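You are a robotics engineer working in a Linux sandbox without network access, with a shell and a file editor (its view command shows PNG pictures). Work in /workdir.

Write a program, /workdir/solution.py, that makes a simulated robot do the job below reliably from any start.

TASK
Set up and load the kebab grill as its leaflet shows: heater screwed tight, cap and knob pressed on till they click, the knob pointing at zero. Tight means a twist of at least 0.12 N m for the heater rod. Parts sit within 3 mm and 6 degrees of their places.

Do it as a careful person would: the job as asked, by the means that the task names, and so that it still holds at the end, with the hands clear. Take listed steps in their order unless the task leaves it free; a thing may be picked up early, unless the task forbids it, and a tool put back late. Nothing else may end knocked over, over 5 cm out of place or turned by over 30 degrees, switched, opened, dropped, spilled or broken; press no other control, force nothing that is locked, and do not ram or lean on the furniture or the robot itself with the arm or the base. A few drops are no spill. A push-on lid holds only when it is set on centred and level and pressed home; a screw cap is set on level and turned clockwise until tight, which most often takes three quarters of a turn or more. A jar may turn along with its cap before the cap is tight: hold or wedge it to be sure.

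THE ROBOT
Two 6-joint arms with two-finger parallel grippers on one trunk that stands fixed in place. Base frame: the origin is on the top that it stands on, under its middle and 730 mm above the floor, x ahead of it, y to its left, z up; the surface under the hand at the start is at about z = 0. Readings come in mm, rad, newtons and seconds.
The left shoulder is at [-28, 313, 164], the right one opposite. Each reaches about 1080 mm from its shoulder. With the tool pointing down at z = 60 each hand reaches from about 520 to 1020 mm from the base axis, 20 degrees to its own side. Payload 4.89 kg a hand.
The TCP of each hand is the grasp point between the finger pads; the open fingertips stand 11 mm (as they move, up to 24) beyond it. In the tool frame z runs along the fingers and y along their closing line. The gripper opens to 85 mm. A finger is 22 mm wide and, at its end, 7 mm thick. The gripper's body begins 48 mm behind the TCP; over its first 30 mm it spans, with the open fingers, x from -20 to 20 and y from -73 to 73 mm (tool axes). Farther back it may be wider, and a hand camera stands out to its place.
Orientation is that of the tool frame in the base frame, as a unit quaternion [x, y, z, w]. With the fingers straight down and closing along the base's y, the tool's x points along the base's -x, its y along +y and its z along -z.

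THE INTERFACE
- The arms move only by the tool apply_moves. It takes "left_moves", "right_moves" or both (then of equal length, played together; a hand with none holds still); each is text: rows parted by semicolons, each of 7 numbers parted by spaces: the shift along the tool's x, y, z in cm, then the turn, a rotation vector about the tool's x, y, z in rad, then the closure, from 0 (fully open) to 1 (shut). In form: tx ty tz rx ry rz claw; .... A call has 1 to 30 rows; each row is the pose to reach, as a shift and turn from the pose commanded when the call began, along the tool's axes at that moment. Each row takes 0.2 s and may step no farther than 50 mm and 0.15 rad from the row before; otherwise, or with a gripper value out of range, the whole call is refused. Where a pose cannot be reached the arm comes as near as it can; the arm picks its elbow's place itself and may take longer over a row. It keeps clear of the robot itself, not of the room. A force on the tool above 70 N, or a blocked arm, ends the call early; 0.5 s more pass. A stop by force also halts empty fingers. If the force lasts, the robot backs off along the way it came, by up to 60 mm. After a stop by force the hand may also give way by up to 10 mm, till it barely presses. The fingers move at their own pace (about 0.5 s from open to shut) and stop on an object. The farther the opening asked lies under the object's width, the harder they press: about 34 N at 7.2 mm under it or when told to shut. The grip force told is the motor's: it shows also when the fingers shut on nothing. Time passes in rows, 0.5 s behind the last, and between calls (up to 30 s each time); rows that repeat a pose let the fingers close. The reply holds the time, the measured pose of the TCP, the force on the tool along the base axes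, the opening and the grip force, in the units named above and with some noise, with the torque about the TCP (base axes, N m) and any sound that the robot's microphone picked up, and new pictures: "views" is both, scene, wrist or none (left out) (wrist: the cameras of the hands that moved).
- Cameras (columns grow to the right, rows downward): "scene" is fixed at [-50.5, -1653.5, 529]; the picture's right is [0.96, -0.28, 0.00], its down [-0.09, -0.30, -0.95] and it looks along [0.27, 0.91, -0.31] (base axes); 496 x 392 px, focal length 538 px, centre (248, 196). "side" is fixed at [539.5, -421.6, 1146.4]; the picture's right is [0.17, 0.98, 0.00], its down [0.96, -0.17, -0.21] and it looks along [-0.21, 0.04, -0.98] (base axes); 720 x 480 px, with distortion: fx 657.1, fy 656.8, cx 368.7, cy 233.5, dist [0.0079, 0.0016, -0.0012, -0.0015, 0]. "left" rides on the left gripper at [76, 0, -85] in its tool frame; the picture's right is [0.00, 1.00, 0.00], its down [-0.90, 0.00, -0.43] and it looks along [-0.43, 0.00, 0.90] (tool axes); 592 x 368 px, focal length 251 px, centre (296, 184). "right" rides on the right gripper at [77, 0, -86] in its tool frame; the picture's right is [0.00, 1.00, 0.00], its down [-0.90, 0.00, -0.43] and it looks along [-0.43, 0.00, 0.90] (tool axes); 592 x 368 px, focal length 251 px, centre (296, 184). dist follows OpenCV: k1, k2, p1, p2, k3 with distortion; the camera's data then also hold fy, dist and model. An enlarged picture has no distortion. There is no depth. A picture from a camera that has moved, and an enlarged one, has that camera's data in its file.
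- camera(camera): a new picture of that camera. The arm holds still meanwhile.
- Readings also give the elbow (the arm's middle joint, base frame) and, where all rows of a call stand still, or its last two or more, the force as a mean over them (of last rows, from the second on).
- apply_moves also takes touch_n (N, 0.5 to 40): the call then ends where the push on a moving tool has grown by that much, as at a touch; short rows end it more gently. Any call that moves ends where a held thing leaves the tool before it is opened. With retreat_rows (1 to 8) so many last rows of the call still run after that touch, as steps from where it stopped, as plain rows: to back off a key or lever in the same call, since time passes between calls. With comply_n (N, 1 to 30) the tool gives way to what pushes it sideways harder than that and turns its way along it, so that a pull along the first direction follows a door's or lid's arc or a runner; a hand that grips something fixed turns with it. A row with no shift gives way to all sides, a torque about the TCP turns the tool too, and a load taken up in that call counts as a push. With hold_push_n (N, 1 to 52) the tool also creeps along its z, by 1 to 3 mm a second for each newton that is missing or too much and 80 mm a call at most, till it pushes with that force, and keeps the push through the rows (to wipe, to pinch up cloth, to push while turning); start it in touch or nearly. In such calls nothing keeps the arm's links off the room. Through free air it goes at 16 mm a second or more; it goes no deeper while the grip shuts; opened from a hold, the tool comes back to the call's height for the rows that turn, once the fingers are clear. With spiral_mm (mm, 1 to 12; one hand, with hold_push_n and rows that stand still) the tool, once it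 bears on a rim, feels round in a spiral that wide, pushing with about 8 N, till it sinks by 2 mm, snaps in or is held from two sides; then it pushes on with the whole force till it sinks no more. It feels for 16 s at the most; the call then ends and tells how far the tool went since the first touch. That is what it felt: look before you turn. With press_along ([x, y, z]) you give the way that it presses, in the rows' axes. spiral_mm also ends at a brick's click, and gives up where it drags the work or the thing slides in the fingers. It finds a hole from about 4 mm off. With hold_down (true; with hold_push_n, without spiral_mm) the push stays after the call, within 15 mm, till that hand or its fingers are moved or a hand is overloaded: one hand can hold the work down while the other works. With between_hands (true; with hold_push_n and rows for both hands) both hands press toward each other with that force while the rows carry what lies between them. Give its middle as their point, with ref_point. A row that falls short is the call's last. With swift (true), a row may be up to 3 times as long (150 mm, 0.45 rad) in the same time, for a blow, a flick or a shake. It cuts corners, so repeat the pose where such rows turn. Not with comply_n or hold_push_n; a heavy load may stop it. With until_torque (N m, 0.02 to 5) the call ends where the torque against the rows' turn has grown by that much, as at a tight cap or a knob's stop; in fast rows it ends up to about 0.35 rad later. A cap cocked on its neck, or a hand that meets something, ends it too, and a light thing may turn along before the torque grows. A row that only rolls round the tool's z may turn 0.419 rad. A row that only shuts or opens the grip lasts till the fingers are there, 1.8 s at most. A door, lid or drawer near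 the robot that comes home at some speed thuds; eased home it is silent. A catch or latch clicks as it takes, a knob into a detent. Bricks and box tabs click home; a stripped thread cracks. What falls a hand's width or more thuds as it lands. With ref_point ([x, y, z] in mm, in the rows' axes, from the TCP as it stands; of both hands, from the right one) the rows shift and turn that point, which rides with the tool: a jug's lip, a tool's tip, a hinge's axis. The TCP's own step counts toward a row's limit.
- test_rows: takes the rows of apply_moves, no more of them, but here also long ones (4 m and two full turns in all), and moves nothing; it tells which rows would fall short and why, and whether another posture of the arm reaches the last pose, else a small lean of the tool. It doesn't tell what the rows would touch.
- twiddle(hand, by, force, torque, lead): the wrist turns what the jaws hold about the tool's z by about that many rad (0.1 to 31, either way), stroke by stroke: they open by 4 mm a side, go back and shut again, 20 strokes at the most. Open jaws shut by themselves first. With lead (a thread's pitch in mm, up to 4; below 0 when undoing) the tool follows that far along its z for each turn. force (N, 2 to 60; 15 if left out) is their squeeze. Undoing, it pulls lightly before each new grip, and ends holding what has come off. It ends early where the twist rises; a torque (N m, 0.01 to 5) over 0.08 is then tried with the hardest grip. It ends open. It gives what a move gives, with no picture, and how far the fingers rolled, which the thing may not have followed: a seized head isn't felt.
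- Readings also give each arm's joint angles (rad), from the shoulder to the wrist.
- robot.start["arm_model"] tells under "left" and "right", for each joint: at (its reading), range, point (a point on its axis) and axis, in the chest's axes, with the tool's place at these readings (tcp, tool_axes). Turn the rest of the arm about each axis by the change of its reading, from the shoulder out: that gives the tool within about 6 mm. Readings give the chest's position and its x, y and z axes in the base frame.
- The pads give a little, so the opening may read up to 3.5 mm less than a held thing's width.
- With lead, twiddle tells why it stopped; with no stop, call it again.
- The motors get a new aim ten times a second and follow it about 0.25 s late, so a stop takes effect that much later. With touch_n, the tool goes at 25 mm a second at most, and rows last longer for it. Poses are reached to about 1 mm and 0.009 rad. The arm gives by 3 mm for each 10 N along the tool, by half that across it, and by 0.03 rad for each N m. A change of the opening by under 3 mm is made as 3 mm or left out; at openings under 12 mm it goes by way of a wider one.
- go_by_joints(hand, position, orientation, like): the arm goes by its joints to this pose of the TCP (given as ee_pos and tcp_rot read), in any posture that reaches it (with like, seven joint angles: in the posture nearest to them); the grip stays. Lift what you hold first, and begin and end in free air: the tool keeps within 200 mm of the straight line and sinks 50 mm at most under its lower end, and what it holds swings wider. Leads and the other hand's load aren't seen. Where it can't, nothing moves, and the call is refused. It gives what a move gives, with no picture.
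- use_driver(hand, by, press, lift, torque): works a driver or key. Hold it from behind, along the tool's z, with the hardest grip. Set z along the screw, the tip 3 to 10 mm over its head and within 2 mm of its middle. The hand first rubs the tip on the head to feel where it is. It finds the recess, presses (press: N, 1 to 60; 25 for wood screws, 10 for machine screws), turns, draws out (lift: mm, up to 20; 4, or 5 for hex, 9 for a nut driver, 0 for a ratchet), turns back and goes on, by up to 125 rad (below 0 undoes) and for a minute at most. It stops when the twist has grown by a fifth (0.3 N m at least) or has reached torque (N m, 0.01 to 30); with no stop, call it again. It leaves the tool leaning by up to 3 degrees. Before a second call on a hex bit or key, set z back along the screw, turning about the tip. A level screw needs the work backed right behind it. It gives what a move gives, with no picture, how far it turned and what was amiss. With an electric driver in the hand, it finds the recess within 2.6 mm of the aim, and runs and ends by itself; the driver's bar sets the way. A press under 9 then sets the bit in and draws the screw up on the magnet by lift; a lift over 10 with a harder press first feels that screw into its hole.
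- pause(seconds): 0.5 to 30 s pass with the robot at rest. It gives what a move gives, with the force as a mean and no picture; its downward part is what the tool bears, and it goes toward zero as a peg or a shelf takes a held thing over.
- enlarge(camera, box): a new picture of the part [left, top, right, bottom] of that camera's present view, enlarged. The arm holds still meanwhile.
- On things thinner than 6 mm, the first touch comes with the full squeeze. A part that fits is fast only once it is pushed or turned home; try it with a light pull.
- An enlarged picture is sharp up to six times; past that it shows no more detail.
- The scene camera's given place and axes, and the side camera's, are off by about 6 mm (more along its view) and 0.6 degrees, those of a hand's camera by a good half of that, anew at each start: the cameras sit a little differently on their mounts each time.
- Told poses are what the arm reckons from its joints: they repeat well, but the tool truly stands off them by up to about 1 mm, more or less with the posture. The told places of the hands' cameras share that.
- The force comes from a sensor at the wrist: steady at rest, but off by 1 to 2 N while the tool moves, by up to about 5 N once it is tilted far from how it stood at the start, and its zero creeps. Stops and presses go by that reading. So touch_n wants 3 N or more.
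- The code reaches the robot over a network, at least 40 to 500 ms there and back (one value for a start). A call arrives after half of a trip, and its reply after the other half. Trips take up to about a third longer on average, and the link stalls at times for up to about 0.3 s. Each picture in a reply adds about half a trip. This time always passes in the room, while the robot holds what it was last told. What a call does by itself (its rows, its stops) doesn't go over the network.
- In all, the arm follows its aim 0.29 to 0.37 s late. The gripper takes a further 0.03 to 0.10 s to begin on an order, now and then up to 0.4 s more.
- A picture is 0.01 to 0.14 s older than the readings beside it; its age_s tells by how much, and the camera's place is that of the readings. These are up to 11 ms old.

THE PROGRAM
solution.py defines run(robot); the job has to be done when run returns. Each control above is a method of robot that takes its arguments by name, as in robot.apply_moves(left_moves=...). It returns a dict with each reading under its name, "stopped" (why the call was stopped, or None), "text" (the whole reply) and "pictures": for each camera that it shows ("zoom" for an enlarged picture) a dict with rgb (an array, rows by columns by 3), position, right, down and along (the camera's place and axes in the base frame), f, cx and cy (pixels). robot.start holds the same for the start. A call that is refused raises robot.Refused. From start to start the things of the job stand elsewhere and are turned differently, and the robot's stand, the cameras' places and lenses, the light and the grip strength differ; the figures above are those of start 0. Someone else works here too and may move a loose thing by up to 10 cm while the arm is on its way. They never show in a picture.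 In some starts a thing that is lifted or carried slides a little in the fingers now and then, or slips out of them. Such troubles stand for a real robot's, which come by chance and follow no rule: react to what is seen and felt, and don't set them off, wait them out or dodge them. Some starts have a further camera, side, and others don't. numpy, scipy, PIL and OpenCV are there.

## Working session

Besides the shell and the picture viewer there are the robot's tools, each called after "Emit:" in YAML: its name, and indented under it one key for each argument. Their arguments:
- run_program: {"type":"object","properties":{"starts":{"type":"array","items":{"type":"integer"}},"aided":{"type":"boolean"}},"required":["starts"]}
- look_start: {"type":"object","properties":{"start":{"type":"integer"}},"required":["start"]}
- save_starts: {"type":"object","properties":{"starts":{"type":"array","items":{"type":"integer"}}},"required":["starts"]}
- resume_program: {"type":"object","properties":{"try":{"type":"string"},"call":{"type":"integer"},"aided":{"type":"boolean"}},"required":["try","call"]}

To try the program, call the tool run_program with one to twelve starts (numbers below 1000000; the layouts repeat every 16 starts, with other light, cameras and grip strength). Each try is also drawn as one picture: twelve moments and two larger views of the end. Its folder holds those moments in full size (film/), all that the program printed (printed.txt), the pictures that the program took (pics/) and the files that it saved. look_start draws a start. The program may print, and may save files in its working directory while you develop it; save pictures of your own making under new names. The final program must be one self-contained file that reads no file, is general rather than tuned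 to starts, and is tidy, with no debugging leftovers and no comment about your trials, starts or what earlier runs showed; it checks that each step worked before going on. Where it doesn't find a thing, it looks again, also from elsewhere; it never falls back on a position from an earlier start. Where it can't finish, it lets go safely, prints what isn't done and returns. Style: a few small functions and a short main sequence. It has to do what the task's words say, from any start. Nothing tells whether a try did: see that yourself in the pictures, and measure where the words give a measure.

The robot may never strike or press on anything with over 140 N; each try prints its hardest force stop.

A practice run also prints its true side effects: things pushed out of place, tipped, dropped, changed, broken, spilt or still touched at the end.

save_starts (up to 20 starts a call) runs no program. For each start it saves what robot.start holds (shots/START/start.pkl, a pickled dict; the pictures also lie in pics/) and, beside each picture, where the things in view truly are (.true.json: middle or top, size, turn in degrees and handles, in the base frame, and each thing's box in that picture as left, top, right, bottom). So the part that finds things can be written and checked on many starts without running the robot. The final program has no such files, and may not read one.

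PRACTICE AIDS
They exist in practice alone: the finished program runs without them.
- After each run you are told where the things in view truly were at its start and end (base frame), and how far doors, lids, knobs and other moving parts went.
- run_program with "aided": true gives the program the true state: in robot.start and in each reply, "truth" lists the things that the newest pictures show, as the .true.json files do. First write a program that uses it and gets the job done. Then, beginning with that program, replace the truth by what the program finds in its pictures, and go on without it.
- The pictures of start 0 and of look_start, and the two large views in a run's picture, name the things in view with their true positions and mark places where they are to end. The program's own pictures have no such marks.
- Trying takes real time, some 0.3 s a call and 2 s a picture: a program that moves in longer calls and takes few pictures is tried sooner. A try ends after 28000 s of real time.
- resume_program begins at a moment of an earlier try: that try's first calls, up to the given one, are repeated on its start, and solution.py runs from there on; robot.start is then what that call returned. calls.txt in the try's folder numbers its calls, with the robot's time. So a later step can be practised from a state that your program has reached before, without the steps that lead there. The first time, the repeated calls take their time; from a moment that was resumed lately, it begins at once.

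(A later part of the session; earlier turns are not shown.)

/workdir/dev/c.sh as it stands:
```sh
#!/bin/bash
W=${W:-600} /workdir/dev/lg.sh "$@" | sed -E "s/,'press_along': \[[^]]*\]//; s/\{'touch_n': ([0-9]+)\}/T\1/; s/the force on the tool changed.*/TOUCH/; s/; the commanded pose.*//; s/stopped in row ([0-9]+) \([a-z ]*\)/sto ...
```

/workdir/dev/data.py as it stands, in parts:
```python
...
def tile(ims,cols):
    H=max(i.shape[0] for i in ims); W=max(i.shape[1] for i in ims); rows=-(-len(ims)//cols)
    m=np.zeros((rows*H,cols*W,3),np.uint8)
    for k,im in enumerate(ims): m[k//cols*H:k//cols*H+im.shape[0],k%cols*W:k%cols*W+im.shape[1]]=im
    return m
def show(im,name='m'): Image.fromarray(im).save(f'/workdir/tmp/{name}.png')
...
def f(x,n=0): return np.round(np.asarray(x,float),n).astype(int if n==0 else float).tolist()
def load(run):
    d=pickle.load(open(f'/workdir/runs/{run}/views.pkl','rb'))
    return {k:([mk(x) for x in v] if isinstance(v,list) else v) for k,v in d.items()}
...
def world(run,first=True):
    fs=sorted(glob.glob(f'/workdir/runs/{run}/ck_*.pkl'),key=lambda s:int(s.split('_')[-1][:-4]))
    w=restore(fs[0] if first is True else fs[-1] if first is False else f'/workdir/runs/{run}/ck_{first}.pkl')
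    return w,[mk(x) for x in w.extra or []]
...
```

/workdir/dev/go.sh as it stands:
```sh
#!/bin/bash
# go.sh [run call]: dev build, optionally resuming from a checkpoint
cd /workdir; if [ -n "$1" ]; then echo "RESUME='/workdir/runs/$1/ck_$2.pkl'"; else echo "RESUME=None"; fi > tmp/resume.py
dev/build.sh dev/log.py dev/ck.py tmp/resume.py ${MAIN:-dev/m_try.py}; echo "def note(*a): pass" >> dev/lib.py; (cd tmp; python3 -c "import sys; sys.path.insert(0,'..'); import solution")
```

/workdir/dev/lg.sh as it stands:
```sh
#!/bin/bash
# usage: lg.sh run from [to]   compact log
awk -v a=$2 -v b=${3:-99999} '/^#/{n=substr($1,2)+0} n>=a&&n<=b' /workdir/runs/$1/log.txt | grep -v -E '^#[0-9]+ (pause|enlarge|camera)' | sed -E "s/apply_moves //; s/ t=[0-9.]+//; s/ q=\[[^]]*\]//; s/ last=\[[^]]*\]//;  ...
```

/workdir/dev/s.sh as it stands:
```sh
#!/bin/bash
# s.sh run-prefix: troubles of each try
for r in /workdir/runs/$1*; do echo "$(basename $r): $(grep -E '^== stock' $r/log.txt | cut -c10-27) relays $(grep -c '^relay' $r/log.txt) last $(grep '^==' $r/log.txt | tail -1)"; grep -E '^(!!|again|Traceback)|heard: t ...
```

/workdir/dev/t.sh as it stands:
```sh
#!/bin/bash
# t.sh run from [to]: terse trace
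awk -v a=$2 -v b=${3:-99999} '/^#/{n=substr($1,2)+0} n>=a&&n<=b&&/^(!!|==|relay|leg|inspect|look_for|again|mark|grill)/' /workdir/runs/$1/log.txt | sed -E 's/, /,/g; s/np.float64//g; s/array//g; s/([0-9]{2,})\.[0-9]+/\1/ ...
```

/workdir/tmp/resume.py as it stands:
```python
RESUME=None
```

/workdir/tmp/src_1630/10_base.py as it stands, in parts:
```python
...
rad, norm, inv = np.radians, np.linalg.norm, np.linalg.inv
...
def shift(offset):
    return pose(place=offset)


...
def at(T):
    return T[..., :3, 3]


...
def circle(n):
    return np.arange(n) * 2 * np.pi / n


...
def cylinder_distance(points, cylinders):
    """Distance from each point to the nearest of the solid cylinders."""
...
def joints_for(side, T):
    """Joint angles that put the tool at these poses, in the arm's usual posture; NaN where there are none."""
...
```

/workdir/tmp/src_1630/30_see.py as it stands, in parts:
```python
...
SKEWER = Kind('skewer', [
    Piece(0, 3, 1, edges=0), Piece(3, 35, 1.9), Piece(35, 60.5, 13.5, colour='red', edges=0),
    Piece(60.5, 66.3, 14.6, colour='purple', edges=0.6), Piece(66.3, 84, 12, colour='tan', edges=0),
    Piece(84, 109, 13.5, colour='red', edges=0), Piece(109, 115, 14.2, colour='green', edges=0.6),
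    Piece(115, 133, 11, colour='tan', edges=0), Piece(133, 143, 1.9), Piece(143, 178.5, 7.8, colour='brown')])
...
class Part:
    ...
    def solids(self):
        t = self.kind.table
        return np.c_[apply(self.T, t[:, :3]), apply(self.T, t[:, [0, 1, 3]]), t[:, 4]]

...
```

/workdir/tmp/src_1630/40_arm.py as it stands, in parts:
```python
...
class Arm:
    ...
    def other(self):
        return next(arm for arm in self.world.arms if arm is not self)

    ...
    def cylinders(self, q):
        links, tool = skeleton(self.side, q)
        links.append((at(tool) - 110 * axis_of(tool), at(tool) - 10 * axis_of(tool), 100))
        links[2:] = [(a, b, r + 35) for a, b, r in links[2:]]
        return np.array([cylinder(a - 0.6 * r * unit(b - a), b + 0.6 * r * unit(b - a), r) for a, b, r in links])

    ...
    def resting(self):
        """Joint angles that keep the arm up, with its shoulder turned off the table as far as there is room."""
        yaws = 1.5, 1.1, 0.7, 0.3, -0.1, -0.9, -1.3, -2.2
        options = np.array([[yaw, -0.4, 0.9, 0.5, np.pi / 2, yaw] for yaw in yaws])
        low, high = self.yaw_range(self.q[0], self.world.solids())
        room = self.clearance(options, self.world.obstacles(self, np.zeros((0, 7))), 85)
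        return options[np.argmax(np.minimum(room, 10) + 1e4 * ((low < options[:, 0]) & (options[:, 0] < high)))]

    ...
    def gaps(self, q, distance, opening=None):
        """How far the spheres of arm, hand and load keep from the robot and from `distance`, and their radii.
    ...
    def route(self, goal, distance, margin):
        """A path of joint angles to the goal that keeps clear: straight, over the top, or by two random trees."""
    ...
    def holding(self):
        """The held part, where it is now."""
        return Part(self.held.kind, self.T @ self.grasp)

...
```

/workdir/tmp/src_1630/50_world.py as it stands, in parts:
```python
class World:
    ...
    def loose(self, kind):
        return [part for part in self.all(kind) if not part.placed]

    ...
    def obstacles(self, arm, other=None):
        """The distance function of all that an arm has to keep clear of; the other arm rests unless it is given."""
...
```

```bash
cd /workdir/dev; cat > _a.py <<'E'
from data import *
import os
r='/workdir/runs/053_start168'
fs=sorted(glob.glob(r+'/pics/*.png'),key=lambda s:int(s.split('/')[-1].split('_')[0]))
calls=[l.split() for l in open(r+'/calls.txt')]
pc=[c for c in calls if c[-1] in('enlarge','camera')]
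fs=fs[len(fs)-len(pc):]
for c,x in zip(pc,fs):
    if float(c[1])>2300:
        j=json.load(open(x[:-4]+'.json')); p=np.array(j['position']); a=np.array(j['along']); g=p-a*p[2]/a[2]
        print(c[0],int(float(c[1])),os.path.basename(x)[:-9],f(g[:2]),int(p[2]),end=' | ')
E
python3 _a.py | cut -c1-7000
```

```text
1056 2303 1116 [370, -509] 381 | 1059 2306 1119 [432, -509] 380 | 1062 2311 1122 [379, -708] 365 | 1065 2313 1125 [407, -652] 359 | 1071 2355 1131 [148, 247] 433 | 1074 2358 1134 [178, 299] 423 | 1078 2369 1138 [199, -433] 380 | 1081 2372 1141 [148, -403] 380 | 1087 2393 1147 [463, -728] 366 | 1090 2395 1150 [487, -671] 358 | 1093 2408 1153 [310, -689] 370 | 1096 2411 1156 [303, -624] 352 | 1101 2442 1162 [77, 135] 423 | 1104 2445 1165 [127, 164] 432 | 1111 2467 1172 [475, -857] 256 | 1114 2470 1175 [505, -803] 249 | 1120 2491 1181 [418, -480] 429 | 1123 2498 1184 [387, -580] 356 | 1126 2500 1187 [335, -549] 366 | 1131 2519 1192 [128, 239] 294 | 1134 2522 1195 [166, 301] 322 | 1140 2551 1201 [447, -722] 354 | 1143 2554 1204 [478, -666] 369 | 1146 2565 1208 [280, -719] 358 | 1149 2568 1211 [309, -668] 363 | 1154 2598 1216 [104, 153] 291 | 1157 2600 1219 [137, 211] 323 | 1162 2619 1224 [378, -887] 513 | 1165 2621 1227 [427, -915] 506 | 1169 2631 1231 [464, -740] 246 | 1172 2634 1234 [402, -735] 259 | 1178 2657 1240 [431, -437] 431 | 1181 2662 1243 [395, -663] 368 | 1184 2665 1246 [392, -604] 354 | 1189 2681 1251 [149, 245] 433 | 1192 2684 1254 [178, 298] 423 | 1197 2696 1259 [89, -419] 352 | 1200 2699 1263 [53, -472] 370 | 1206 2720 1269 [333, -711] 362 | 1209 2722 1272 [386, -741] 359 | 1212 2736 1275 [281, -720] 370 | 1215 2739 1278 [309, -663] 353 | 1220 2780 1283 [-28, 304] 354 | 1223 2783 1286 [-67, 249] 373 | 1227 2796 1290 [479, -400] 536 | 1230 2799 1293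 [445, -354] 528 | 1233 2806 1296 [400, -857] 258 | 1236 2809 1299 [463, -852] 246 | 1242 2831 1305 [346, -521] 430 | 1246 2858 1310 [128, 240] 293 | 1249 2861 1313 [166, 302] 323 | 1252 2868 1316 [199, -435] 380 | 1255 2871 1319 [150, -405] 380 | 1261 2893 1325 [485, -685] 360 | 1264 2895 1328 [484, -626] 362 | 1270 2934 1334 [74, 134] 424 | 1273 2937 1337 [130, 162] 433 | 1280 2957 1344 [372, -710] 512 | 1283 2960 1347 [350, -760] 507 | 1288 2972 1352 [508, -794] 257 | 1291 2975 1355 [475, -743] 248 | 1297 2998 1361 [388, -510] 430 | 1300 3004 1365 [293, -707] 367 | 1303 3007 1368 [354, -708] 355 | 1309 3025 1374 [145, 246] 433 | 1312 3028 1377 [177, 299] 423 | 1316 3040 1381 [206, -517] 354 | 1319 3043 1384 [211, -455] 368 | 1322 3048 1387 [466, -607] 352 | 1325 3050 1390 [412, -573] 370 | 1328 3062 1393 [309, -645] 353 | 1331 3065 1396 [278, -594] 370 | 1336 3083 1401 [77, 144] 312 | 1339 3086 1404 [131, 171] 302 | 1344 3103 1409 [423, -513] 556 | 1347 3105 1412 [455, -463] 558 | 1350 3112 1415 [464, -741] 248 | 1353 3115 1418 [401, -733] 258 | 1359 3138 1424 [432, -437] 429 | 1362 3143 1427 [374, -704] 369 | 1365 3146 1430 [400, -648] 353 | 1370 3187 1436 [150, 245] 433 | 1373 3189 1439 [179, 298] 424 | 1378 3201 1444 [90, -420] 353 | 1381 3204 1447 [52, -472] 371 | 1387 3225 1453 [372, -739] 361 | 1390 3228 1456 [431, -740] 361 | 1393 3241 1459 [307, -686] 371 | 1396 3244 1462 [304, -626] 352 | 1401 3275 1467 [77, 136] 431 | 1404 3278 1470 [133, 164] 425 | 1409 3298 1475 [576, -821] 503 | 1412 3301 1478 [582, -759] 515 | 1416 3307 1482 [470, -857] 261 | 1419 3310 1485 [497, -800] 244 | 1425 3331 1491 [417, -479] 430 | 1428 3338 1494 [387, -579] 356 | 1431 3341 1497 [337, -547] 366 | 1436 3360 1503 [130, 240] 293 | 1439 3363 1506 [165, 303] 323 | 1445 3393 1512 [448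, -720] 354 | 1448 3395 1515 [479, -668] 369 | 1454 3434 1521 [103, 152] 292 | 1457 3437 1524 [138, 211] 323 | 1461 3451 1528 [424, -517] 556 | 1464 3454 1531 [454, -465] 559 | 1467 3460 1534 [495, -757] 253 | 1470 3463 1537 [444, -729] 250 | 1475 3480 1542 [451, -814] 189 | 1492 3515 1559 [445, -696] 246 | 1495 3518 1562 [447, -634] 259 | 1501 3537 1569 [390, -509] 429 | 1504 3542 1572 [333, -720] 370 | 1507 3545 1575 [384, -683] 353 | 1512 3574 1580 [147, 244] 433 | 1515 3576 1583 [177, 300] 424 | 1520 3588 1588 [88, -420] 352 | 1523 3591 1591 [52, -472] 371 | 1529 3613 1597 [334, -709] 370 | 1532 3616 1600 [389, -735] 353 | 1535 3630 1603 [281, -717] 365 | 1538 3633 1606 [309, -664] 357 | 1543 3668 1611 [80, 144] 312 | 1546 3671 1614 [129, 171] 302 | 1552 3688 1620 [495, -738] 512 | 1555 3691 1623 [519, -685] 507 | 1558 3696 1626 [355, -726] 261 | 1561 3699 1629 [416, -720] 243 | 1567 3719 1636 [345, -521] 430 | 1570 3724 1639 [379, -705] 364 | 1573 3727 1642 [405, -651] 359 | 1578 3765 1647 [145, 243] 433 | 1581 3768 1650 [177, 299] 423 | 1585 3779 1654 [201, -434] 381 | 1588 3782 1657 [148, -404] 380 | 1594 3803 1663 [457, -729] 365 | 1597 3805 1666 [487, -671] 360 | 1603 3845 1672 [76, 137] 422 | 1606 3847 1675 [129, 164] 433 | 1611 3863 1680 [421, -521] 557 | 1614 3866 1683 [454, -463] 559 | 1617 3872 1686 [432, -731] 255 | 1620 3874 1689 [458, -676] 249 | 1626 3894 1695 [418, -479] 430 | 1629 3900 1698 [384, -587] 352 | 1632 3903 1701 [331, -553] 370 | 1637 3922 1707 [131, 241] 293 | 1640 3925 1710 [164, 300] 322 | 1644 3938 1714 [212, -515] 356 | 1647 3940 1717 [210, -456] 367 | 1650 3945 1720 [466, -601] 355 | 1653 3948 1723 [417, -566] 366 | 1656 3959 1726 [295, -607] 352 | 1659 3962 1729 [242, -574] 371 | 1662 3968 1732 [441, -638] 281 | 1665 3971 1735 [390,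 -611] 280 | 1670 3983 1740 [-36, 218] 326 | 1673 3986 1743 [14, 162] 290 | 1676 3995 1746 [382, -548] 507 | 1679 3998 1749 [330, -577] 513 | 1682 4003 1752 [416, -614] 246 | 1685 4006 1755 [356, -610] 258 | 1691 4026 1761 [388, -364] 430 | 1694 4031 1764 [401, -624] 370 | 1697 4034 1767 [367, -572] 353 | 1701 4049 1771 [146, 246] 433 | 1704 4052 1774 [177, 298] 424 | 1709 4064 1779 [89, -422] 355 | 1712 4067 1782 [52, -472] 370 | 1718 4087 1788 [337, -713] 365 | 1721 4090 1791 [385, -740] 359 | 1724 4104 1794 [279, -720] 370 | 1727 4107 1797 [310, -665] 352 | 1733 4152 1804 [80, 135] 430 | 1736 4155 1807 [130, 164] 426 | 1740 4168 1811 [472, -451] 525 | 1743 4171 1814 [476, -396] 539 | 1746 4176 1817 [390, -742] 257 | 1749 4179 1820 [442, -708] 247 | 1753 4194 1824 [399, -622] 188 | 1772 4238 1843 [500, -101] 245 | 1775 4241 1846 [469, -154] 260 | 1783 4263 1854 [553, -136] 216 | 1795 4288 1866 [459, -955] 285 | 1802 4300 1873 [476, -983] 295 | 1808 4322 1879 [368, -702] 355 | 1811 4325 1882 [400, -647] 369 | 1814 4343 1885 [196, -790] 268 | 1817 4346 1888 [166, -738] 276 | 1820 4350 1891 [197, -794] 258 | 1823 4353 1894 [167, -741] 266 | 1829 4380 1901 [345, -353] 429 | 1832 4395 1904 [346, -353] 430 | 1835 4401 1907 [188, -722] 507 | 1838 4404 1910 [138, -692] 511 | 1841 4420 1913 [304, -362] 431 | 1844 4425 1916 [446, -355] 540 | 1847 4428 1919 [388, -325] 525 | 1850 4435 1922 [199, -795] 254 | 1853 4438 1925 [167, -745] 250 | 1859 4462 1931 [346, -353] 430 | 1862 4468 1934 [193, -721] 501 | 1865 4471 1937 [138, -689] 517 | 1868 4485 1940 [416, -394] 431 | 1871 4490 1943 [426, -356] 557 | 1874 4493 1946 [375, -327] 557 | 1877 4499 1949 [196, -797] 249 | 1880 4502 1952 [167, -744] 256 | 1886 4534 1958 [344, -354] 429 | 1889 4555 1961 [348, -352] 430 | 1892 4560 1964 [317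, -327] 558 | 1895 4563 1967 [263, -357] 558 | 1898 4576 1970 [304, -364] 430 | 1901 4593 1974 [197, -797] 248 
```

```bash
cd /workdir/dev; cat > _a.py <<'E'
from data import *
r='/workdir/runs/053_start168/pics/'
show(tile([np.array(Image.open(r+f'{n}_zoom.png').convert('RGB')) for n in (1237-4,1485,1683,1885,1891,1934)],2))
E
python3 _a.py; cat log.py ck.py m_try.py | head -90; ./go.sh
```

```text
import time as _time, re as _re
_LOG=open('log.txt','w')
def note(*a):
    print(*[np.round(x,2).tolist() if isinstance(x,(np.ndarray,float)) else x for x in a],file=_LOG,flush=True)
class Logged:
    def __init__(self,robot): self.r,self.start,self.Refused,self.n=robot,robot.start,robot.Refused,0
    def __getattr__(self,name):
        def call(**k):
            self.n+=1
            side=next((s for s in('left','right') if s+'_moves' in k),k.get('hand',k.get('camera')))
            opts={a:b for a,b in k.items() if not a.endswith('_moves') and a not in('hand','camera','views')}
            try: r=getattr(self.r,name)(**k)
            except self.Refused as e:
                self.n-=1; note('REFUSED',name,e); raise
            line=f'#{self.n} {name} {side or ""} {opts or ""}'
            if side and side+'_ee_pos' in r:
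                rows=k.get(side+'_moves','').split(';')
                line+=f" rows={len(rows)} last=[{' '.join('%.2f'%float(v) for v in rows[-1].split())}] t={r['clock']} p={r[side+'_ee_pos']} q={[round(v,2) for i,v in enumerate(r[side+'_joint angles']) if i!=2]} F={r[side+'_ft_force']} M={r[side+'_torque']} o={r[side+'_opening']} g={r[side+'_gripper_force']}"
            known=('left joints','right joints','clock','left_','right_','chest','pictures','picture')
            rest=[l for l in r.get('text','').split('\n') if l.strip() and not l.startswith(known)] if name not in('camera','enlarge') else []
            note(line,'|',' / '.join(rest)[:500])
            return r
        return call
import pickle
KINDS={k.name:k for k in [GRILL,*STOCK]}
def dump(w,name,extra=None):
    d={k:v for k,v in w.__dict__.items() if k not in('robot','room','floor','arms','left','right','parts','grill','mirages','lost','_views')}
    d['readings']={k:v for k,v in w.readings.items() if k not in('pictures',)}
    for k in('parts','mirages','lost'): d[k]=[{**p.__dict__,'kind':p.kind.name} for p in getattr(w,k)]
    d['armstate']=[(a.mount,a.closure,a.strength) for a in w.arms]; d['extra']=extra; k=w.votes>=2; d['points']=(w.points[k]*10).astype(np.int16); d['votes']=w.votes[k].astype(np.int8); d['grounds']=w.grounds.astype(np.float16); d.pop('ground',None)
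    pickle.dump(d,open(name,'wb'))
def restore(name,robot=None):
    d=pickle.load(open(name,'rb')); w=World.__new__(World); w.__dict__.update(d); w.robot=robot
    w.points=w.points/(10. if w.points.dtype==np.int16 else 1.); w.votes=w.votes.astype(float); w.grounds=np.float32(d['grounds'] if 'grounds' in d else [d['ground'],d['ground']*np.nan,d['ground']*np.nan])
    w.left,w.right=w.arms=[Arm(w,'left'),Arm(w,'right')]
    for a,(m,c,*s) in zip(w.arms,d['armstate']): a.mount,a.closure,a.strength=m,c,(s or [50])[0]
    w.searches=d.get('searches',0); w.clicked=d.get('clicked',False)
    for k in('parts','mirages','lost'): setattr(w,k,[Part(**{**p,'kind':KINDS[p['kind']]}) if isinstance(p,dict) else Part(KINDS[p[0]],*p[1:]) for p in d.get(k,[])])
    w.grill=w.parts[0]
    if 'sill' not in d: w.fence_in()
    if robot: w.readings.update(robot.start)
    w.map_room(); return w

import time,os,traceback
_run,_note,_survey,_T0=run,note,survey,time.time()
def note(*a):
    if a and isinstance(a[-1],World):
        w=a[-1]; dump(w,f'ck_{w.robot.n}.pkl',getattr(w,'_views',None)); w._views=None; a=a[:-1]+(w.robot.n,round(time.time()-_T0))
    _note(*a)
def survey(w,yaws):
    if RESUME:
        w.__dict__.update(restore(RESUME,w.robot).__dict__)
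        for a in w.arms: a.world=w
    else:
        views=_survey(w,yaws)
        for v in views: v.cache={}
        w._views=[v.__dict__ for v in views]
        return views
_find_tube=find_tube
def find_tube(w,views):
    if not RESUME: _find_tube(w,views)
_get_ready=get_ready
def get_ready(w): survey(w,None) if RESUME else _get_ready(w)
def run(robot):
    r=Logged(robot)
    if RESUME: r.start={**r.start,'pictures':{}}
    try: _run(r)
    except Exception: note(traceback.format_exc()); print(traceback.format_exc()[-300:])
    print(r.n,sum(l.startswith('!!') for l in open('log.txt')))
PATIENCE=9Traceback (most recent call last):
  File "/workdir/dev/_a.py", line 3, in <module>
    show(tile([np.array(Image.open(r+f'{n}_zoom.png').convert('RGB')) for n in (1237-4,1485,1683,1885,1891,1934)],2))
                        ~~~~~~~~~~^^^^^^^^^^^^^^^^^^^
    fp = builtins.open(filename, "rb")
FileNotFoundError: [Errno 2] No such file or directory: '/workdir/runs/053_start168/pics/1233_zoom.png'
```

View /workdir/tmp/m.png

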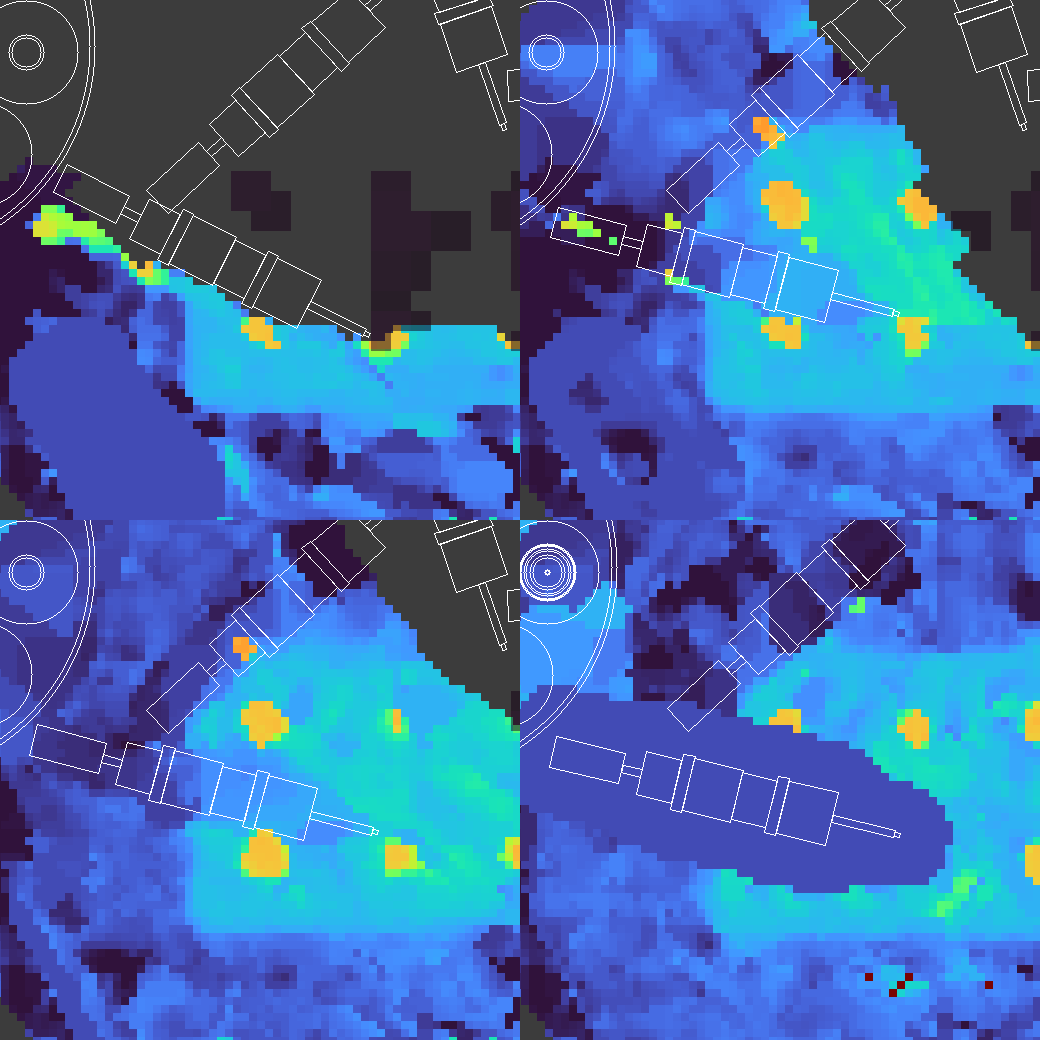

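```bash
cd /workdir/dev; cat > _a.py <<'E'
from data import *
r='/workdir/runs/053_start168/pics/'
show(tile([np.array(Image.open(r+f'{n}_zoom.png').convert('RGB')) for n in (1231,1482,1686,1885,1891,1934)],2))
E
python3 _a.py; sed -i 's/^PATIENCE=9$//' m_try.py; ./go.sh
```

```text
(no output)
```

View /workdir/tmp/m.png

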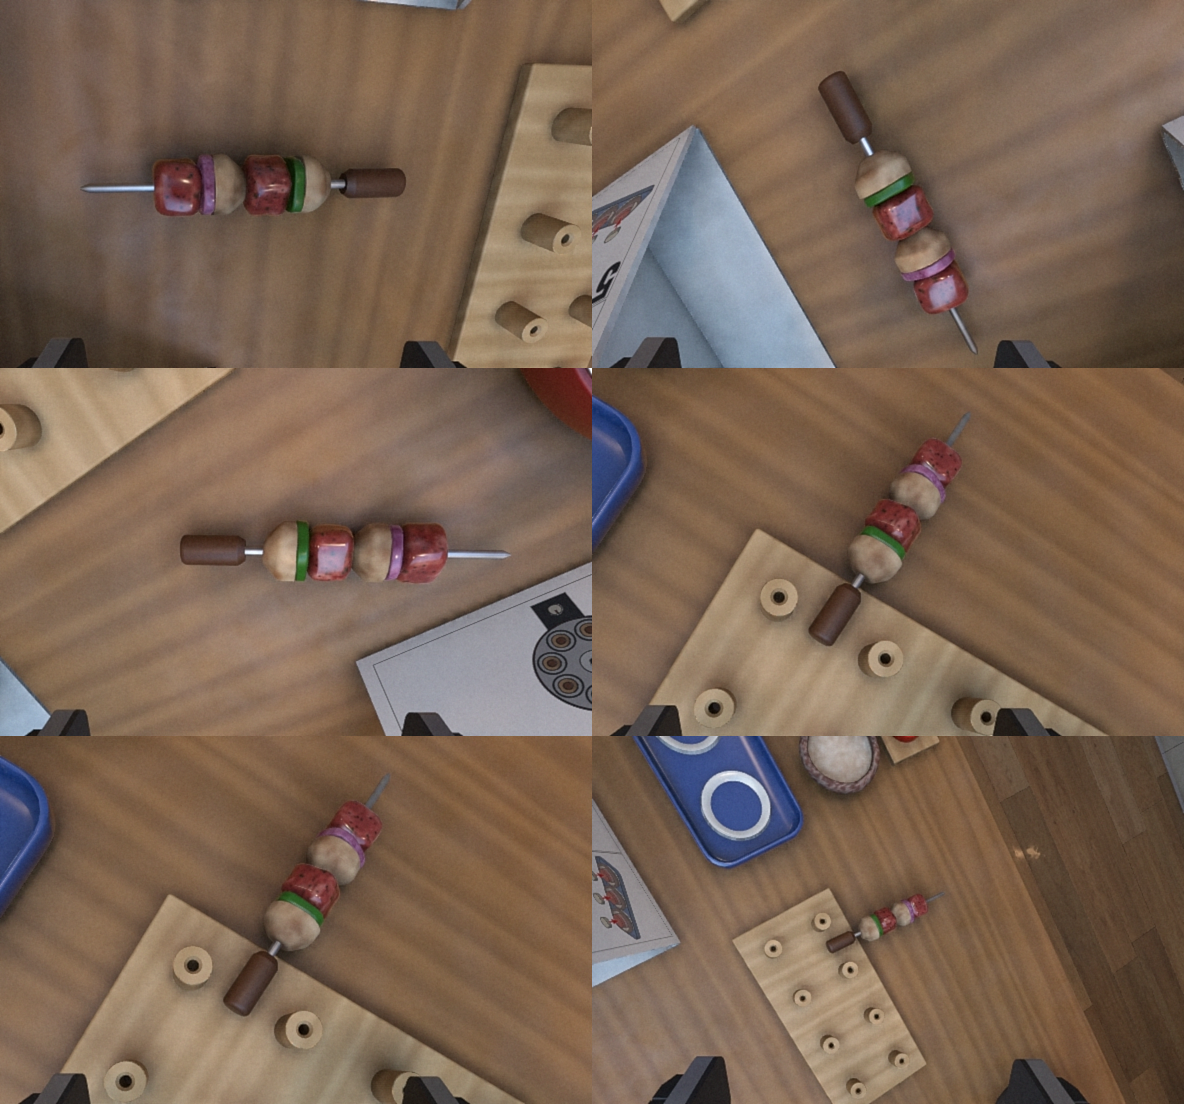

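Emit:
run_program:
  starts: [168,154]

```text
start 168: the program ran to its end; ended at 2380 s after 1076 calls; force stops 0; side effects: none; picture: runs/054_start168/film.png
truly, at the start (base frame, mm): grill base middle [292.0, -445.0, 38.0], turned -90.0 degrees; drip cup middle [103.0, -239.0, 9.0], turned 168.0 degrees; lamb skewer middle [389.0, -619.0, 15.0], turned 105.0 degrees; drip cup middle [277.0, -281.0, 19.0], turned 131.0 degrees; lamb skewer middle [322.0, -673.0, 21.0], turned 94.0 degrees; drip cup middle [180.0, -184.0, 19.0], turned 87.0 degrees; lamb skewer middle [122.0, -681.0, 15.0], turned 160.0 degrees; drip cup middle [263.0, -204.0, 19.0], turned 90.0 degrees; lamb skewer middle [318.0, -609.0, 21.0], turned -90.0 degrees; drip cup middle [47.0, -129.0, 9.0], turned -80.0 degrees; lamb skewer middle [351.0, -770.0, 15.0], turned -10.0 degrees; drip cup middle [262.0, -78.0, 19.0], turned 152.0 degrees; lamb skewer middle [228.0, -773.0, 42.0], turned 145.0 degrees; drip cup middle [187.0, -61.0, 19.0], turned 90.0 degrees; lamb skewer middle [104.0, -539.0, 15.0], turned 81.0 degrees; drip cup middle [367.0, 36.0, 9.0], turned -140.0 degrees
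truly, at the end (base frame, mm): grill base middle [310.0, -420.0, 38.0], turned -112.0 degrees; drip cup middle [341.0, -506.0, 59.0], turned -30.0 degrees; lamb skewer middle [339.0, -510.0, 139.0], turned 37.0 degrees; drip cup middle [414.0, -432.0, 59.0], turned 82.0 degrees; lamb skewer middle [292.0, -381.0, 139.0], turned 21.0 degrees; drip cup middle [392.0, -379.0, 59.0], turned 31.0 degrees; lamb skewer middle [418.0, -431.0, 139.0], turned 23.0 degrees; drip cup middle [393.0, -484.0, 59.0], turned -98.0 degrees; lamb skewer middle [344.0, -357.0, 139.0], turned -100.0 degrees; drip cup middle [288.0, -380.0, 59.0], turned 4.0 degrees; lamb skewer middle [285.0, -487.0, 139.0], turned 58.0 degrees; drip cup middle [341.0, -358.0, 59.0], turned 52.0 degrees; lamb skewer middle [389.0, -383.0, 139.0], turned -43.0 degrees; drip cup middle [289.0, -485.0, 59.0], turned 38.0 degrees; lamb skewer middle [263.0, -436.0, 139.0], turned -8.0 degrees; drip cup middle [267.0, -433.0, 59.0], turned 68.0 degrees
The grill is set up and loaded.
1076 1

start 154: the program ran to its end; ended at 2892 s after 1276 calls; force stops 0; side effects: none; picture: runs/054_start154/film.png
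truly, at the start (base frame, mm): grill base middle [293.0, -445.0, 38.0], turned -90.0 degrees; drip cup middle [19.0, -282.0, 9.0], turned 70.0 degrees; lamb skewer middle [100.0, -572.0, 15.0], turned 123.0 degrees; drip cup middle [206.0, -278.0, 19.0], turned -162.0 degrees; lamb skewer middle [139.0, -822.0, 22.0], turned 131.0 degrees; drip cup middle [270.0, -32.0, 19.0], turned 38.0 degrees; lamb skewer middle [118.0, -730.0, 15.0], turned -13.0 degrees; drip cup middle [420.0, -3.0, 9.0], turned 93.0 degrees; lamb skewer middle [319.0, -632.0, 21.0], turned -137.0 degrees; drip cup middle [84.0, -99.0, 9.0], turned -10.0 degrees; lamb skewer middle [233.0, -596.0, 38.0], turned 141.0 degrees; drip cup middle [277.0, -163.0, 19.0], turned 36.0 degrees; lamb skewer middle [381.0, -713.0, 15.0], turned 109.0 degrees; drip cup middle [172.0, -10.0, 14.0], turned -178.0 degrees; lamb skewer middle [173.0, -886.0, 16.0], turned 120.0 degrees; drip cup middle [282.0, -294.0, 19.0], turned -98.0 degrees
truly, at the end (base frame, mm): grill base middle [312.0, -417.0, 38.0], turned -112.0 degrees; drip cup middle [343.0, -503.0, 59.0], turned -85.0 degrees; lamb skewer middle [339.0, -358.0, 139.0], turned -44.0 degrees; drip cup middle [395.0, -481.0, 59.0], turned 102.0 degrees; lamb skewer middle [286.0, -481.0, 139.0], turned -49.0 degrees; drip cup middle [342.0, -355.0, 59.0], turned -112.0 degrees; lamb skewer middle [412.0, -427.0, 139.0], turned 10.0 degrees; drip cup middle [290.0, -376.0, 59.0], turned -91.0 degrees; lamb skewer middle [394.0, -481.0, 139.0], turned 158.0 degrees; drip cup middle [290.0, -482.0, 59.0], turned -85.0 degrees; lamb skewer middle [396.0, -372.0, 139.0], turned -121.0 degrees; drip cup middle [394.0, -376.0, 59.0], turned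 -60.0 degrees; lamb skewer middle [293.0, -380.0, 139.0], turned 9.0 degrees; drip cup middle [268.0, -430.0, 59.0], turned -156.0 degrees; lamb skewer middle [549.0, -702.0, 15.0], turned -90.0 degrees; drip cup middle [416.0, -429.0, 59.0], turned -155.0 degrees
Stopped: no free way for the right arm.
Not in place: 1 x skewer, 1 x knob.
1276 18
```

```bash
cd /workdir/dev; W=1500 ./s.sh 054; W=5000 ./t.sh 054_start154 900 1300; ls ../runs/054_start154 | grep ck_ | tr '\n' ' '
```

```text
054_start154: [1, 1, 1, 8, 1, 8] relays 12 last == skewer 1 1267 2543
508 cup is not in hand;#673 THUD;673 right HELD held thing left tool;#674 THUD;902 fingers met something beside skewer;926 fingers met something beside skewer;#1067 THUD;1067 right HELD held thing left tool;#1169 THUD;1169 right HELD held thing left tool;4x 1205 no free way for right arm;5x 1234 no free way for right arm;3x 1267 no free way for right arm;

054_start168: [1, 1, 1, 8, 1, 8] relays 11 last == knob 0 1073 2195
896 no way to move skewer;

!! 902 the fingers met something beside the sk;== sk 4 902 1819;grill 0.4 [0.3,-0.1,0] 0;i sk [386,-836,14] [-0.8,-0.5,0] 0.4;INF;relay 11 right [-0.9,0.2,0] [627,-654,14] [-0.8,-0.5,0];relay 9.6 right [-0.9,0.2,0] [639,-759,14] [-1,0,0];!! 926 the fingers met something beside the sk;== sk 4 926 1865;grill 0.4 [0.4,-0.2,0] 0;i sk [386,-835,14] [-0.8,-0.5,0] 0.4;INF;relay 18 right [-0.9,-0.2,0] [507,-714,14] [-0.8,-0.5,0];i sk [506,-711,14] [-0.8,-0.5,0] 0.4;leg 4.7 right [-0.6,0,-0.7] 30;== sk 3 990 1968;i sk [296,-742,14] [0.9,0.3,0] 0.4;INF;relay 6.4 right [-1,0,0] [507,-715,14] [-0.8,-0.5,0];i sk [508,-715,14] [-0.8,-0.5,0] 0.4;leg 5.6 right [-0.6,-0.1,-0.7] 30;== sk 2 1046 2075;i sk [73,-882,11] [0.7,0.6,0.1] 0.4;leg 6.4 right [-0.5,-0.3,-0.7] 30;!! 1067 the right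 arm was held up: stopped in row 5 (right hand): the held thing left the tool; the commanded pose is now the measured one;== sk 2 1067 2103;grill 0.4 [0.3,-0.5,0] 0.1;look_for sk [316,-645,0];inspect? sk [250,-699,23] 0.3 [249,-698,28] 0.4;i sk [249,-698,30] [0.9,0,-0.1] 0.4;INF;relay 24 right [-0.9,0,-0.4] [627,-863,14] [-0.8,0.5,0];i sk [630,-865,14] [-0.8,0.4,0] 0.4;leg 9.6 right [-0.6,0,-0.7] 30;== sk 1 1146 2237;i sk [94,-931,14] [0.8,0.4,0] 0.4;INF;relay 22 right [-0.8,-0.2,-0.4] [639,-669,14] [-1,0,0];!! 1169 the right arm was held up: stopped in row 11 (right hand): the held thing left the tool; the commanded pose is now the measured one;== sk 1 1169 2284;grill 0.4 [0.2,-0.4,0] 0.4;look_for sk [549,-674,0];inspect? sk [636,-670,18] 0.3 [636,-670,14] 0.4;i sk [636,-670,14] [-1,0,0] 0.3;leg 15 right [-0.5,-0.1,-0.8] 30;!! 1205 no free way for the right arm;== sk 1 1205 2337;!! 1205 no free way for the right arm;== sk 1 1205 2343;!! 1205 no free way for the right arm;== sk 1 1205 2349;!! 1205 no free way for the right arm;== sk 1 1205 2356;grill 0.4 [0,-0.5,0] 0.5;i sk [638,-700,14] [-1,0,0] 0.4;leg 13 right [-0.5,-0.1,-0.8] 30;!! 1234 no free way for the right arm;== sk 1 1234 2428;!! 1234 no free way for the right arm;== sk 1 1234 2433;!! 1234 no free way for the right arm;== sk 1 1234 2439;!! 1234 no free way for the right arm;== sk 1 1234 2445;!! 1234 no free way for the right arm;== sk 1 1234 2453;grill 0.4 [0,-0.5,0] 0.4;i sk [639,-701,14] [-1,0,0] 0.4;leg 17 right [-0.5,-0.1,-0.8] 23;!! 1267 no free way for the right arm;== sk 1 1267 2528;!! 1267 no free way for the right arm;== sk 1 1267 2536;!! 1267 no free way for the right arm;== sk 1 1267 2543;

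ck_1046.pkl ck_1067.pkl ck_1146.pkl ck_1169.pkl ck_1205.pkl ck_1234.pkl ck_1267.pkl ck_163.pkl ck_206.pkl ck_244.pkl ck_284.pkl ck_318.pkl ck_357.pkl ck_385.pkl ck_425.pkl ck_455.pkl ck_486.pkl ck_508.pkl ck_555.pkl ck_590.pkl ck_653.pkl ck_673.pkl ck_746.pkl ck_809.pkl ck_863.pkl ck_902.pkl ck_926.pkl ck_94.pkl ck_990.pkl 
```

```bash
cd /workdir/dev; W=4000 C=200 ./c.sh 054_start154 1186 1236; cat > _a.py <<'E'
from why import *
r='054_start154'
w,_=world(r,1205)
def roommap(w,sc=5):
    h=w.room.heights; im=cv2.applyColorMap(np.uint8(np.clip(h/330*255,0,255)),cv2.COLORMAP_TURBO)[...,::-1].copy(); im[h<0]=40
    im=cv2.resize(im[::-1,::-1],None,fx=sc,fy=sc,interpolation=0)
    P=lambda p: tuple((((w.CORNER+w.SIZE-5)-p[:2])/10*sc)[::-1].astype(int).tolist())
    for p in w.parts: cv2.circle(im,P(p.middle),max(2,int(p.kind.radius/10*sc)),(255,255,255),1)
    for a in w.arms: cv2.circle(im,P(a.base),7*sc,(255,0,255),1); cv2.circle(im,P(at(a.T)),4,(0,255,0),-1)
    return im
show(roommap(w))
E
python3 _a.py
```

```text
  rest 0.36 0.35 -0.01 [-1.0,-0.03,0.01]
inspect? skewer [636.89,-670.43,18.48] 0.34 [636.97,-670.66,14.6] 0.4
#1188 right  rows=4 p=[468.2,-705.5,162.1] F=[0.3,-1.3,0.3] M=[0.18,0.06,0.04] o=85.3 g=0.1
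#1191 right  rows=4 p=[520.8,-735.0,162.6] F=[-0.6,-1.0,-0.9] M=[0.15,-0.1,0.0] o=85.3 g=0.1
  rest 0.36 0.35 0.1 [-1.0,-0.03,0.01]
inspect skewer [636.88,-670.61,14.6] [-1.0,-0.03,0.0] 0.39 moved 0.09
leg 15.4 right [-0.54,-0.14,-0.83] 30.0
#1194 right  rows=1 p=[520.6,-735.0,162.7] F=[-0.3,-1.3,-1.1] M=[0.21,-0.06,0.03] o=30.4 g=0.2
#1195 right  rows=13 p=[518.9,-706.6,201.4] F=[-2.0,-3.3,-0.6] M=[0.25,-0.31,0.42] o=30.4 g=0.1
#1196 right  rows=7 p=[466.3,-667.4,101.3] F=[-1.2,-2.3,0.4] M=[0.2,-0.13,0.3] o=30.4 g=0.1
check skewer 0.37 [0.28,-0.7,0.0]
#1199 right T6 rows=11 p=[466.4,-667.3,47.5] F=[-1.4,-2.1,1.1] M=[0.21,-0.04,0.27] o=30.4 g=0.1
#1200 right T4 rows=11 p=[465.7,-673.1,26.8] F=[-1.4,-2.6,0.6] M=[0.23,-0.1,0.32] o=30.4 g=0.1
#1201 right  rows=1 p=[465.7,-673.1,26.8] F=[-1.4,-2.7,0.6] M=[0.23,-0.08,0.32] o=21.2 g=0.0
#1202 right  rows=1 p=[465.7,-673.0,26.7] F=[-1.9,-2.4,0.4] M=[0.21,-0.16,0.3] o=17.2 g=0.0
#1203 right  rows=1 p=[465.6,-673.1,26.8] F=[-1.4,-2.7,0.9] M=[0.22,-0.12,0.3] o=16.0 g=25.6
#1204 right T10 rows=3 p=[465.8,-672.8,38.4] F=[-1.4,-2.9,-0.9] M=[0.25,-0.14,0.32] o=16.0 g=25.3
#1205 right  rows=5 p=[465.4,-673.5,101.9] F=[-1.6,-2.6,-0.4] M=[0.25,-0.1,0.31] o=16.0 g=25.9
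!! 1205 no free way for the right arm
== skewer 1 1205 2337
!! 1205 no free way for the right arm
== skewer 1 1205 2343
!! 1205 no free way for the right arm
== skewer 1 1205 2349
!! 1205 no free way for the right arm
== skewer 1 1205 2356
#1206 right  rows=3 p=[467.5,-690.0,101.6] F=[-1.8,-1.5,-0.5] M=[0.16,-0.13,0.19] o=16.0 g=24.9
#1207 right T5 rows=12 p=[468.0,-695.8,44.8] F=[-2.0,-2.8,-0.2] M=[0.27,-0.11,0.37] o=16.0 g=25.4
#1208 right T3 rows=13 p=[467.5,-696.1,26.7] F=[-2.0,-2.8,1.2] M=[0.25,-0.16,0.31] o=16.0 g=25.3
#1209 right  rows=1 p=[467.5,-695.9,26.2] F=[-1.1,-2.1,3.3] M=[0.29,-0.13,0.33] o=25.6 g=0.0
#1210 right  rows=7 p=[467.0,-690.3,100.9] F=[-1.8,-2.5,0.0] M=[0.22,-0.21,0.31] o=26.0 g=0.1
#1211 right  rows=4 p=[500.9,-651.6,112.4] F=[-1.5,-1.8,0.4] M=[0.17,-0.14,0.19] o=26.0 g=0.2
#1212 right  rows=10 p=[558.5,-663.5,261.9] F=[-1.7,-2.8,-0.2] M=[0.23,-0.22,0.35] o=26.0 g=0.0
#1213 right  rows=20 p=[316.4,-475.0,328.4] F=[-0.2,-0.9,-0.9] M=[0.16,-0.06,0.02] o=26.0 g=0.1
#1214 right  rows=1 p=[316.5,-475.1,328.3] F=[-0.2,-1.2,-0.6] M=[0.19,-0.06,0.01] o=85.3 g=0.1
grill 0.46 [-0.08,-0.58,0.0] 0.51
#1217 right  rows=14 p=[460.3,-719.2,158.1] F=[-1.0,-1.5,-0.9] M=[0.19,-0.17,0.07] o=85.3 g=0.0
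#1220 right  rows=4 p=[519.0,-718.2,173.3] F=[-1.4,-1.9,-1.2] M=[0.27,-0.25,0.08] o=85.3 g=0.0
  rest 0.39 0.39 0.72 [-1.0,0.01,0.01]
inspect skewer [638.91,-700.89,14.6] [-1.0,0.0,0.0] 0.43 moved 0.9
leg 13.82 right [-0.54,-0.14,-0.83] 30.0
#1223 right  rows=1 p=[518.7,-718.3,173.1] F=[-1.4,-1.7,-1.0] M=[0.24,-0.24,0.06] o=30.4 g=0.0
#1224 right  rows=15 p=[531.9,-700.4,128.9] F=[-1.1,-2.4,-0.1] M=[0.19,-0.16,0.3] o=30.4 g=0.0
#1225 right  rows=5 p=[468.7,-691.5,102.0] F=[-1.3,-2.5,0.2] M=[0.24,-0.14,0.32] o=30.4 g=0.1
check skewer 0.39 [0.28,-0.22,0.0]
#1228 right T6 rows=11 p=[468.3,-691.9,47.0] F=[-1.5,-2.7,1.2] M=[0.28,-0.03,0.36] o=30.4 g=0.1
#1229 right T4 rows=11 p=[468.1,-697.5,27.1] F=[-1.2,-2.7,0.6] M=[0.25,-0.09,0.35] o=30.4 g=0.1
#1230 right  rows=1 p=[468.1,-697.5,27.1] F=[-1.1,-2.8,0.6] M=[0.26,-0.09,0.35] o=20.4 g=0.0
#1231 right  rows=1 p=[468.1,-697.5,27.0] F=[-1.2,-2.7,1.0] M=[0.25,-0.05,0.36] o=17.6 g=0.1
#1232 right  rows=1 p=[468.1,-697.6,27.1] F=[-1.0,-2.7,1.2] M=[0.24,-0.04,0.36] o=15.5 g=22.7
#1233 right T10 rows=3 p=[468.0,-697.1,39.6] F=[-1.5,-2.3,-0.8] M=[0.19,-0.13,0.27] o=15.5 g=22.9
#1234 right  rows=5 p=[468.1,-697.4,102.0] F=[-1.8,-2.8,-0.8] M=[0.25,-0.15,0.34] o=15.5 g=23.4
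!! 1234 no free way for the right arm
== skewer 1 1234 2428
!! 1234 no free way for the right arm
== skewer 1 1234 2433
!! 1234 no free way for the right arm
== skewer 1 1234 2439
!! 1234 no free way for the right arm
== skewer 1 1234 2445
!! 1234 no free way for the right arm
== skewer 1 1234 2453
#1235 right  rows=3 p=[467.6,-690.5,101.5] F=[-1.8,-3.1,0.0] M=[0.31,-0.05,0.38] o=15.5 g=23.1
#1236 right T5 rows=12 p=[468.8,-695.8,45.4] F=[-1.9,-2.3,0.2] M=[0.22,-0.04,0.32] o=15.5 g=23.1
```

View /workdir/tmp/m.png

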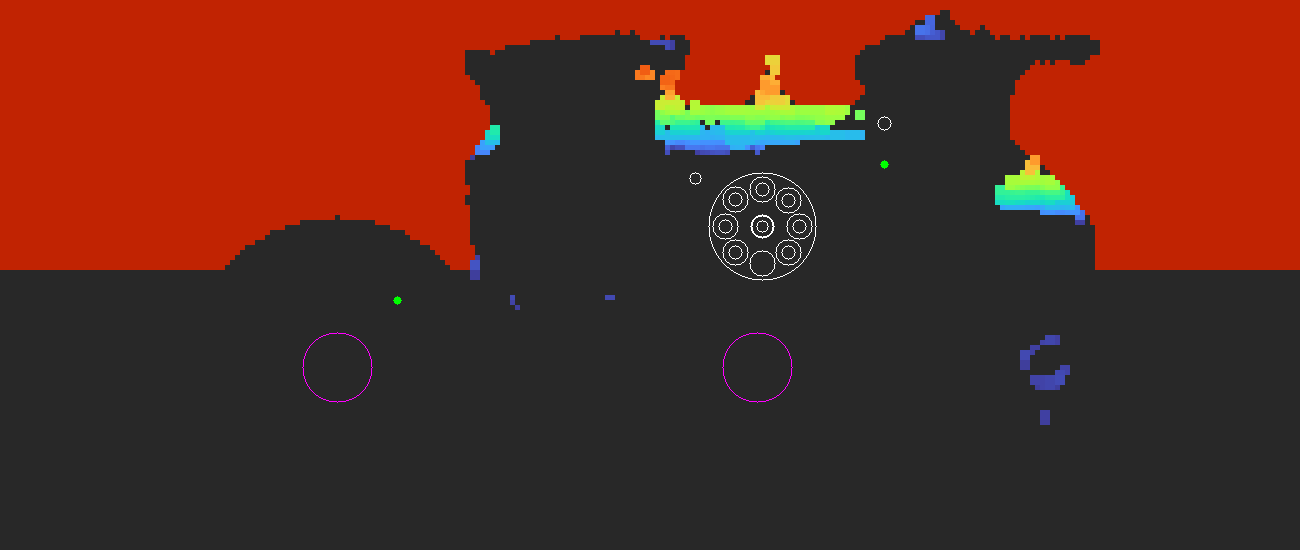

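```bash
cd /workdir/dev; cat > _a.py <<'E'
from why import *
r='054_start154'
w,_=world(r,1205)
a=w.right; p=w.loose(SKEWER)[0]
T0=shift(-75*Z)@a.T
a.held=p; a.grasp=inv(T0)@p.T
print(f(a.q,2),w.bounds,f(at(a.holding().T)))
D=w.obstacles(a,a.other.cylinders(a.other.q))
g,rad_=a.gaps(a.q[None],D)
print(len(g[0]),[(i,round(x,1)) for i,x in enumerate(g[0]) if x<12])
srcs={'self':lambda p:np.full(p.shape[:-1],1e3),'floor':w.floor.distance,'room':w.room.distance,'sill':lambda p:cylinder_distance(p,w.sill),'wall':lambda p:w.bounds[1][0]-p[...,0],'parts':lambda p:cylinder_distance(p,w.solids()[5:])}
for name,d in srcs.items():
    for rise in (0,50,110,180):
        q=joints_for('right',shift(rise*Z)@a.T); gg=a.gaps(q[None],d)[0][0]; print(name,rise,round(gg.min(),1),gg.argmin(),end='; ')
    print()
t=time.time()
goal=a.resting()
for m in (12,3):
    for k in range(3): 
        path=a.route(goal,D,m); print(m,path and len(path),round(time.time()-t,1))
E
python3 _a.py
```

```text
[-1.29, 0.32, 2.68, 3.58, 0.69, 1.95] [[ -420.   -1300.  ]
 [  666.61   540.  ]] [637, -671, 90]
100 [(2, np.float64(0.9)), (91, np.float64(5.3)), (92, np.float64(7.5)), (94, np.float64(11.5))]
self 0 29.9 27; self 50 37.6 27; self 110 50.4 30; self 180 50.4 30; 
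floor 0 29.9 27; floor 50 37.6 27; floor 110 50.4 30; floor 180 50.4 30; 
room 0 5.4 91; room 50 5.4 91; room 110 5.4 91; room 180 5.4 91; 
sill 0 29.9 27; sill 50 34.0 91; sill 110 -16.8 91; sill 180 -39.0 91; 
wall 0 8.9 91; wall 50 8.9 91; wall 110 8.9 91; wall 180 8.9 91; 
parts 0 1.0 2; parts 50 1.0 2; parts 110 1.0 2; parts 180 1.0 2; 
12 None 5.7
12 None 11.8
12 None 17.9
3 None 24.1
3 None 30.5
3 None 36.5
```

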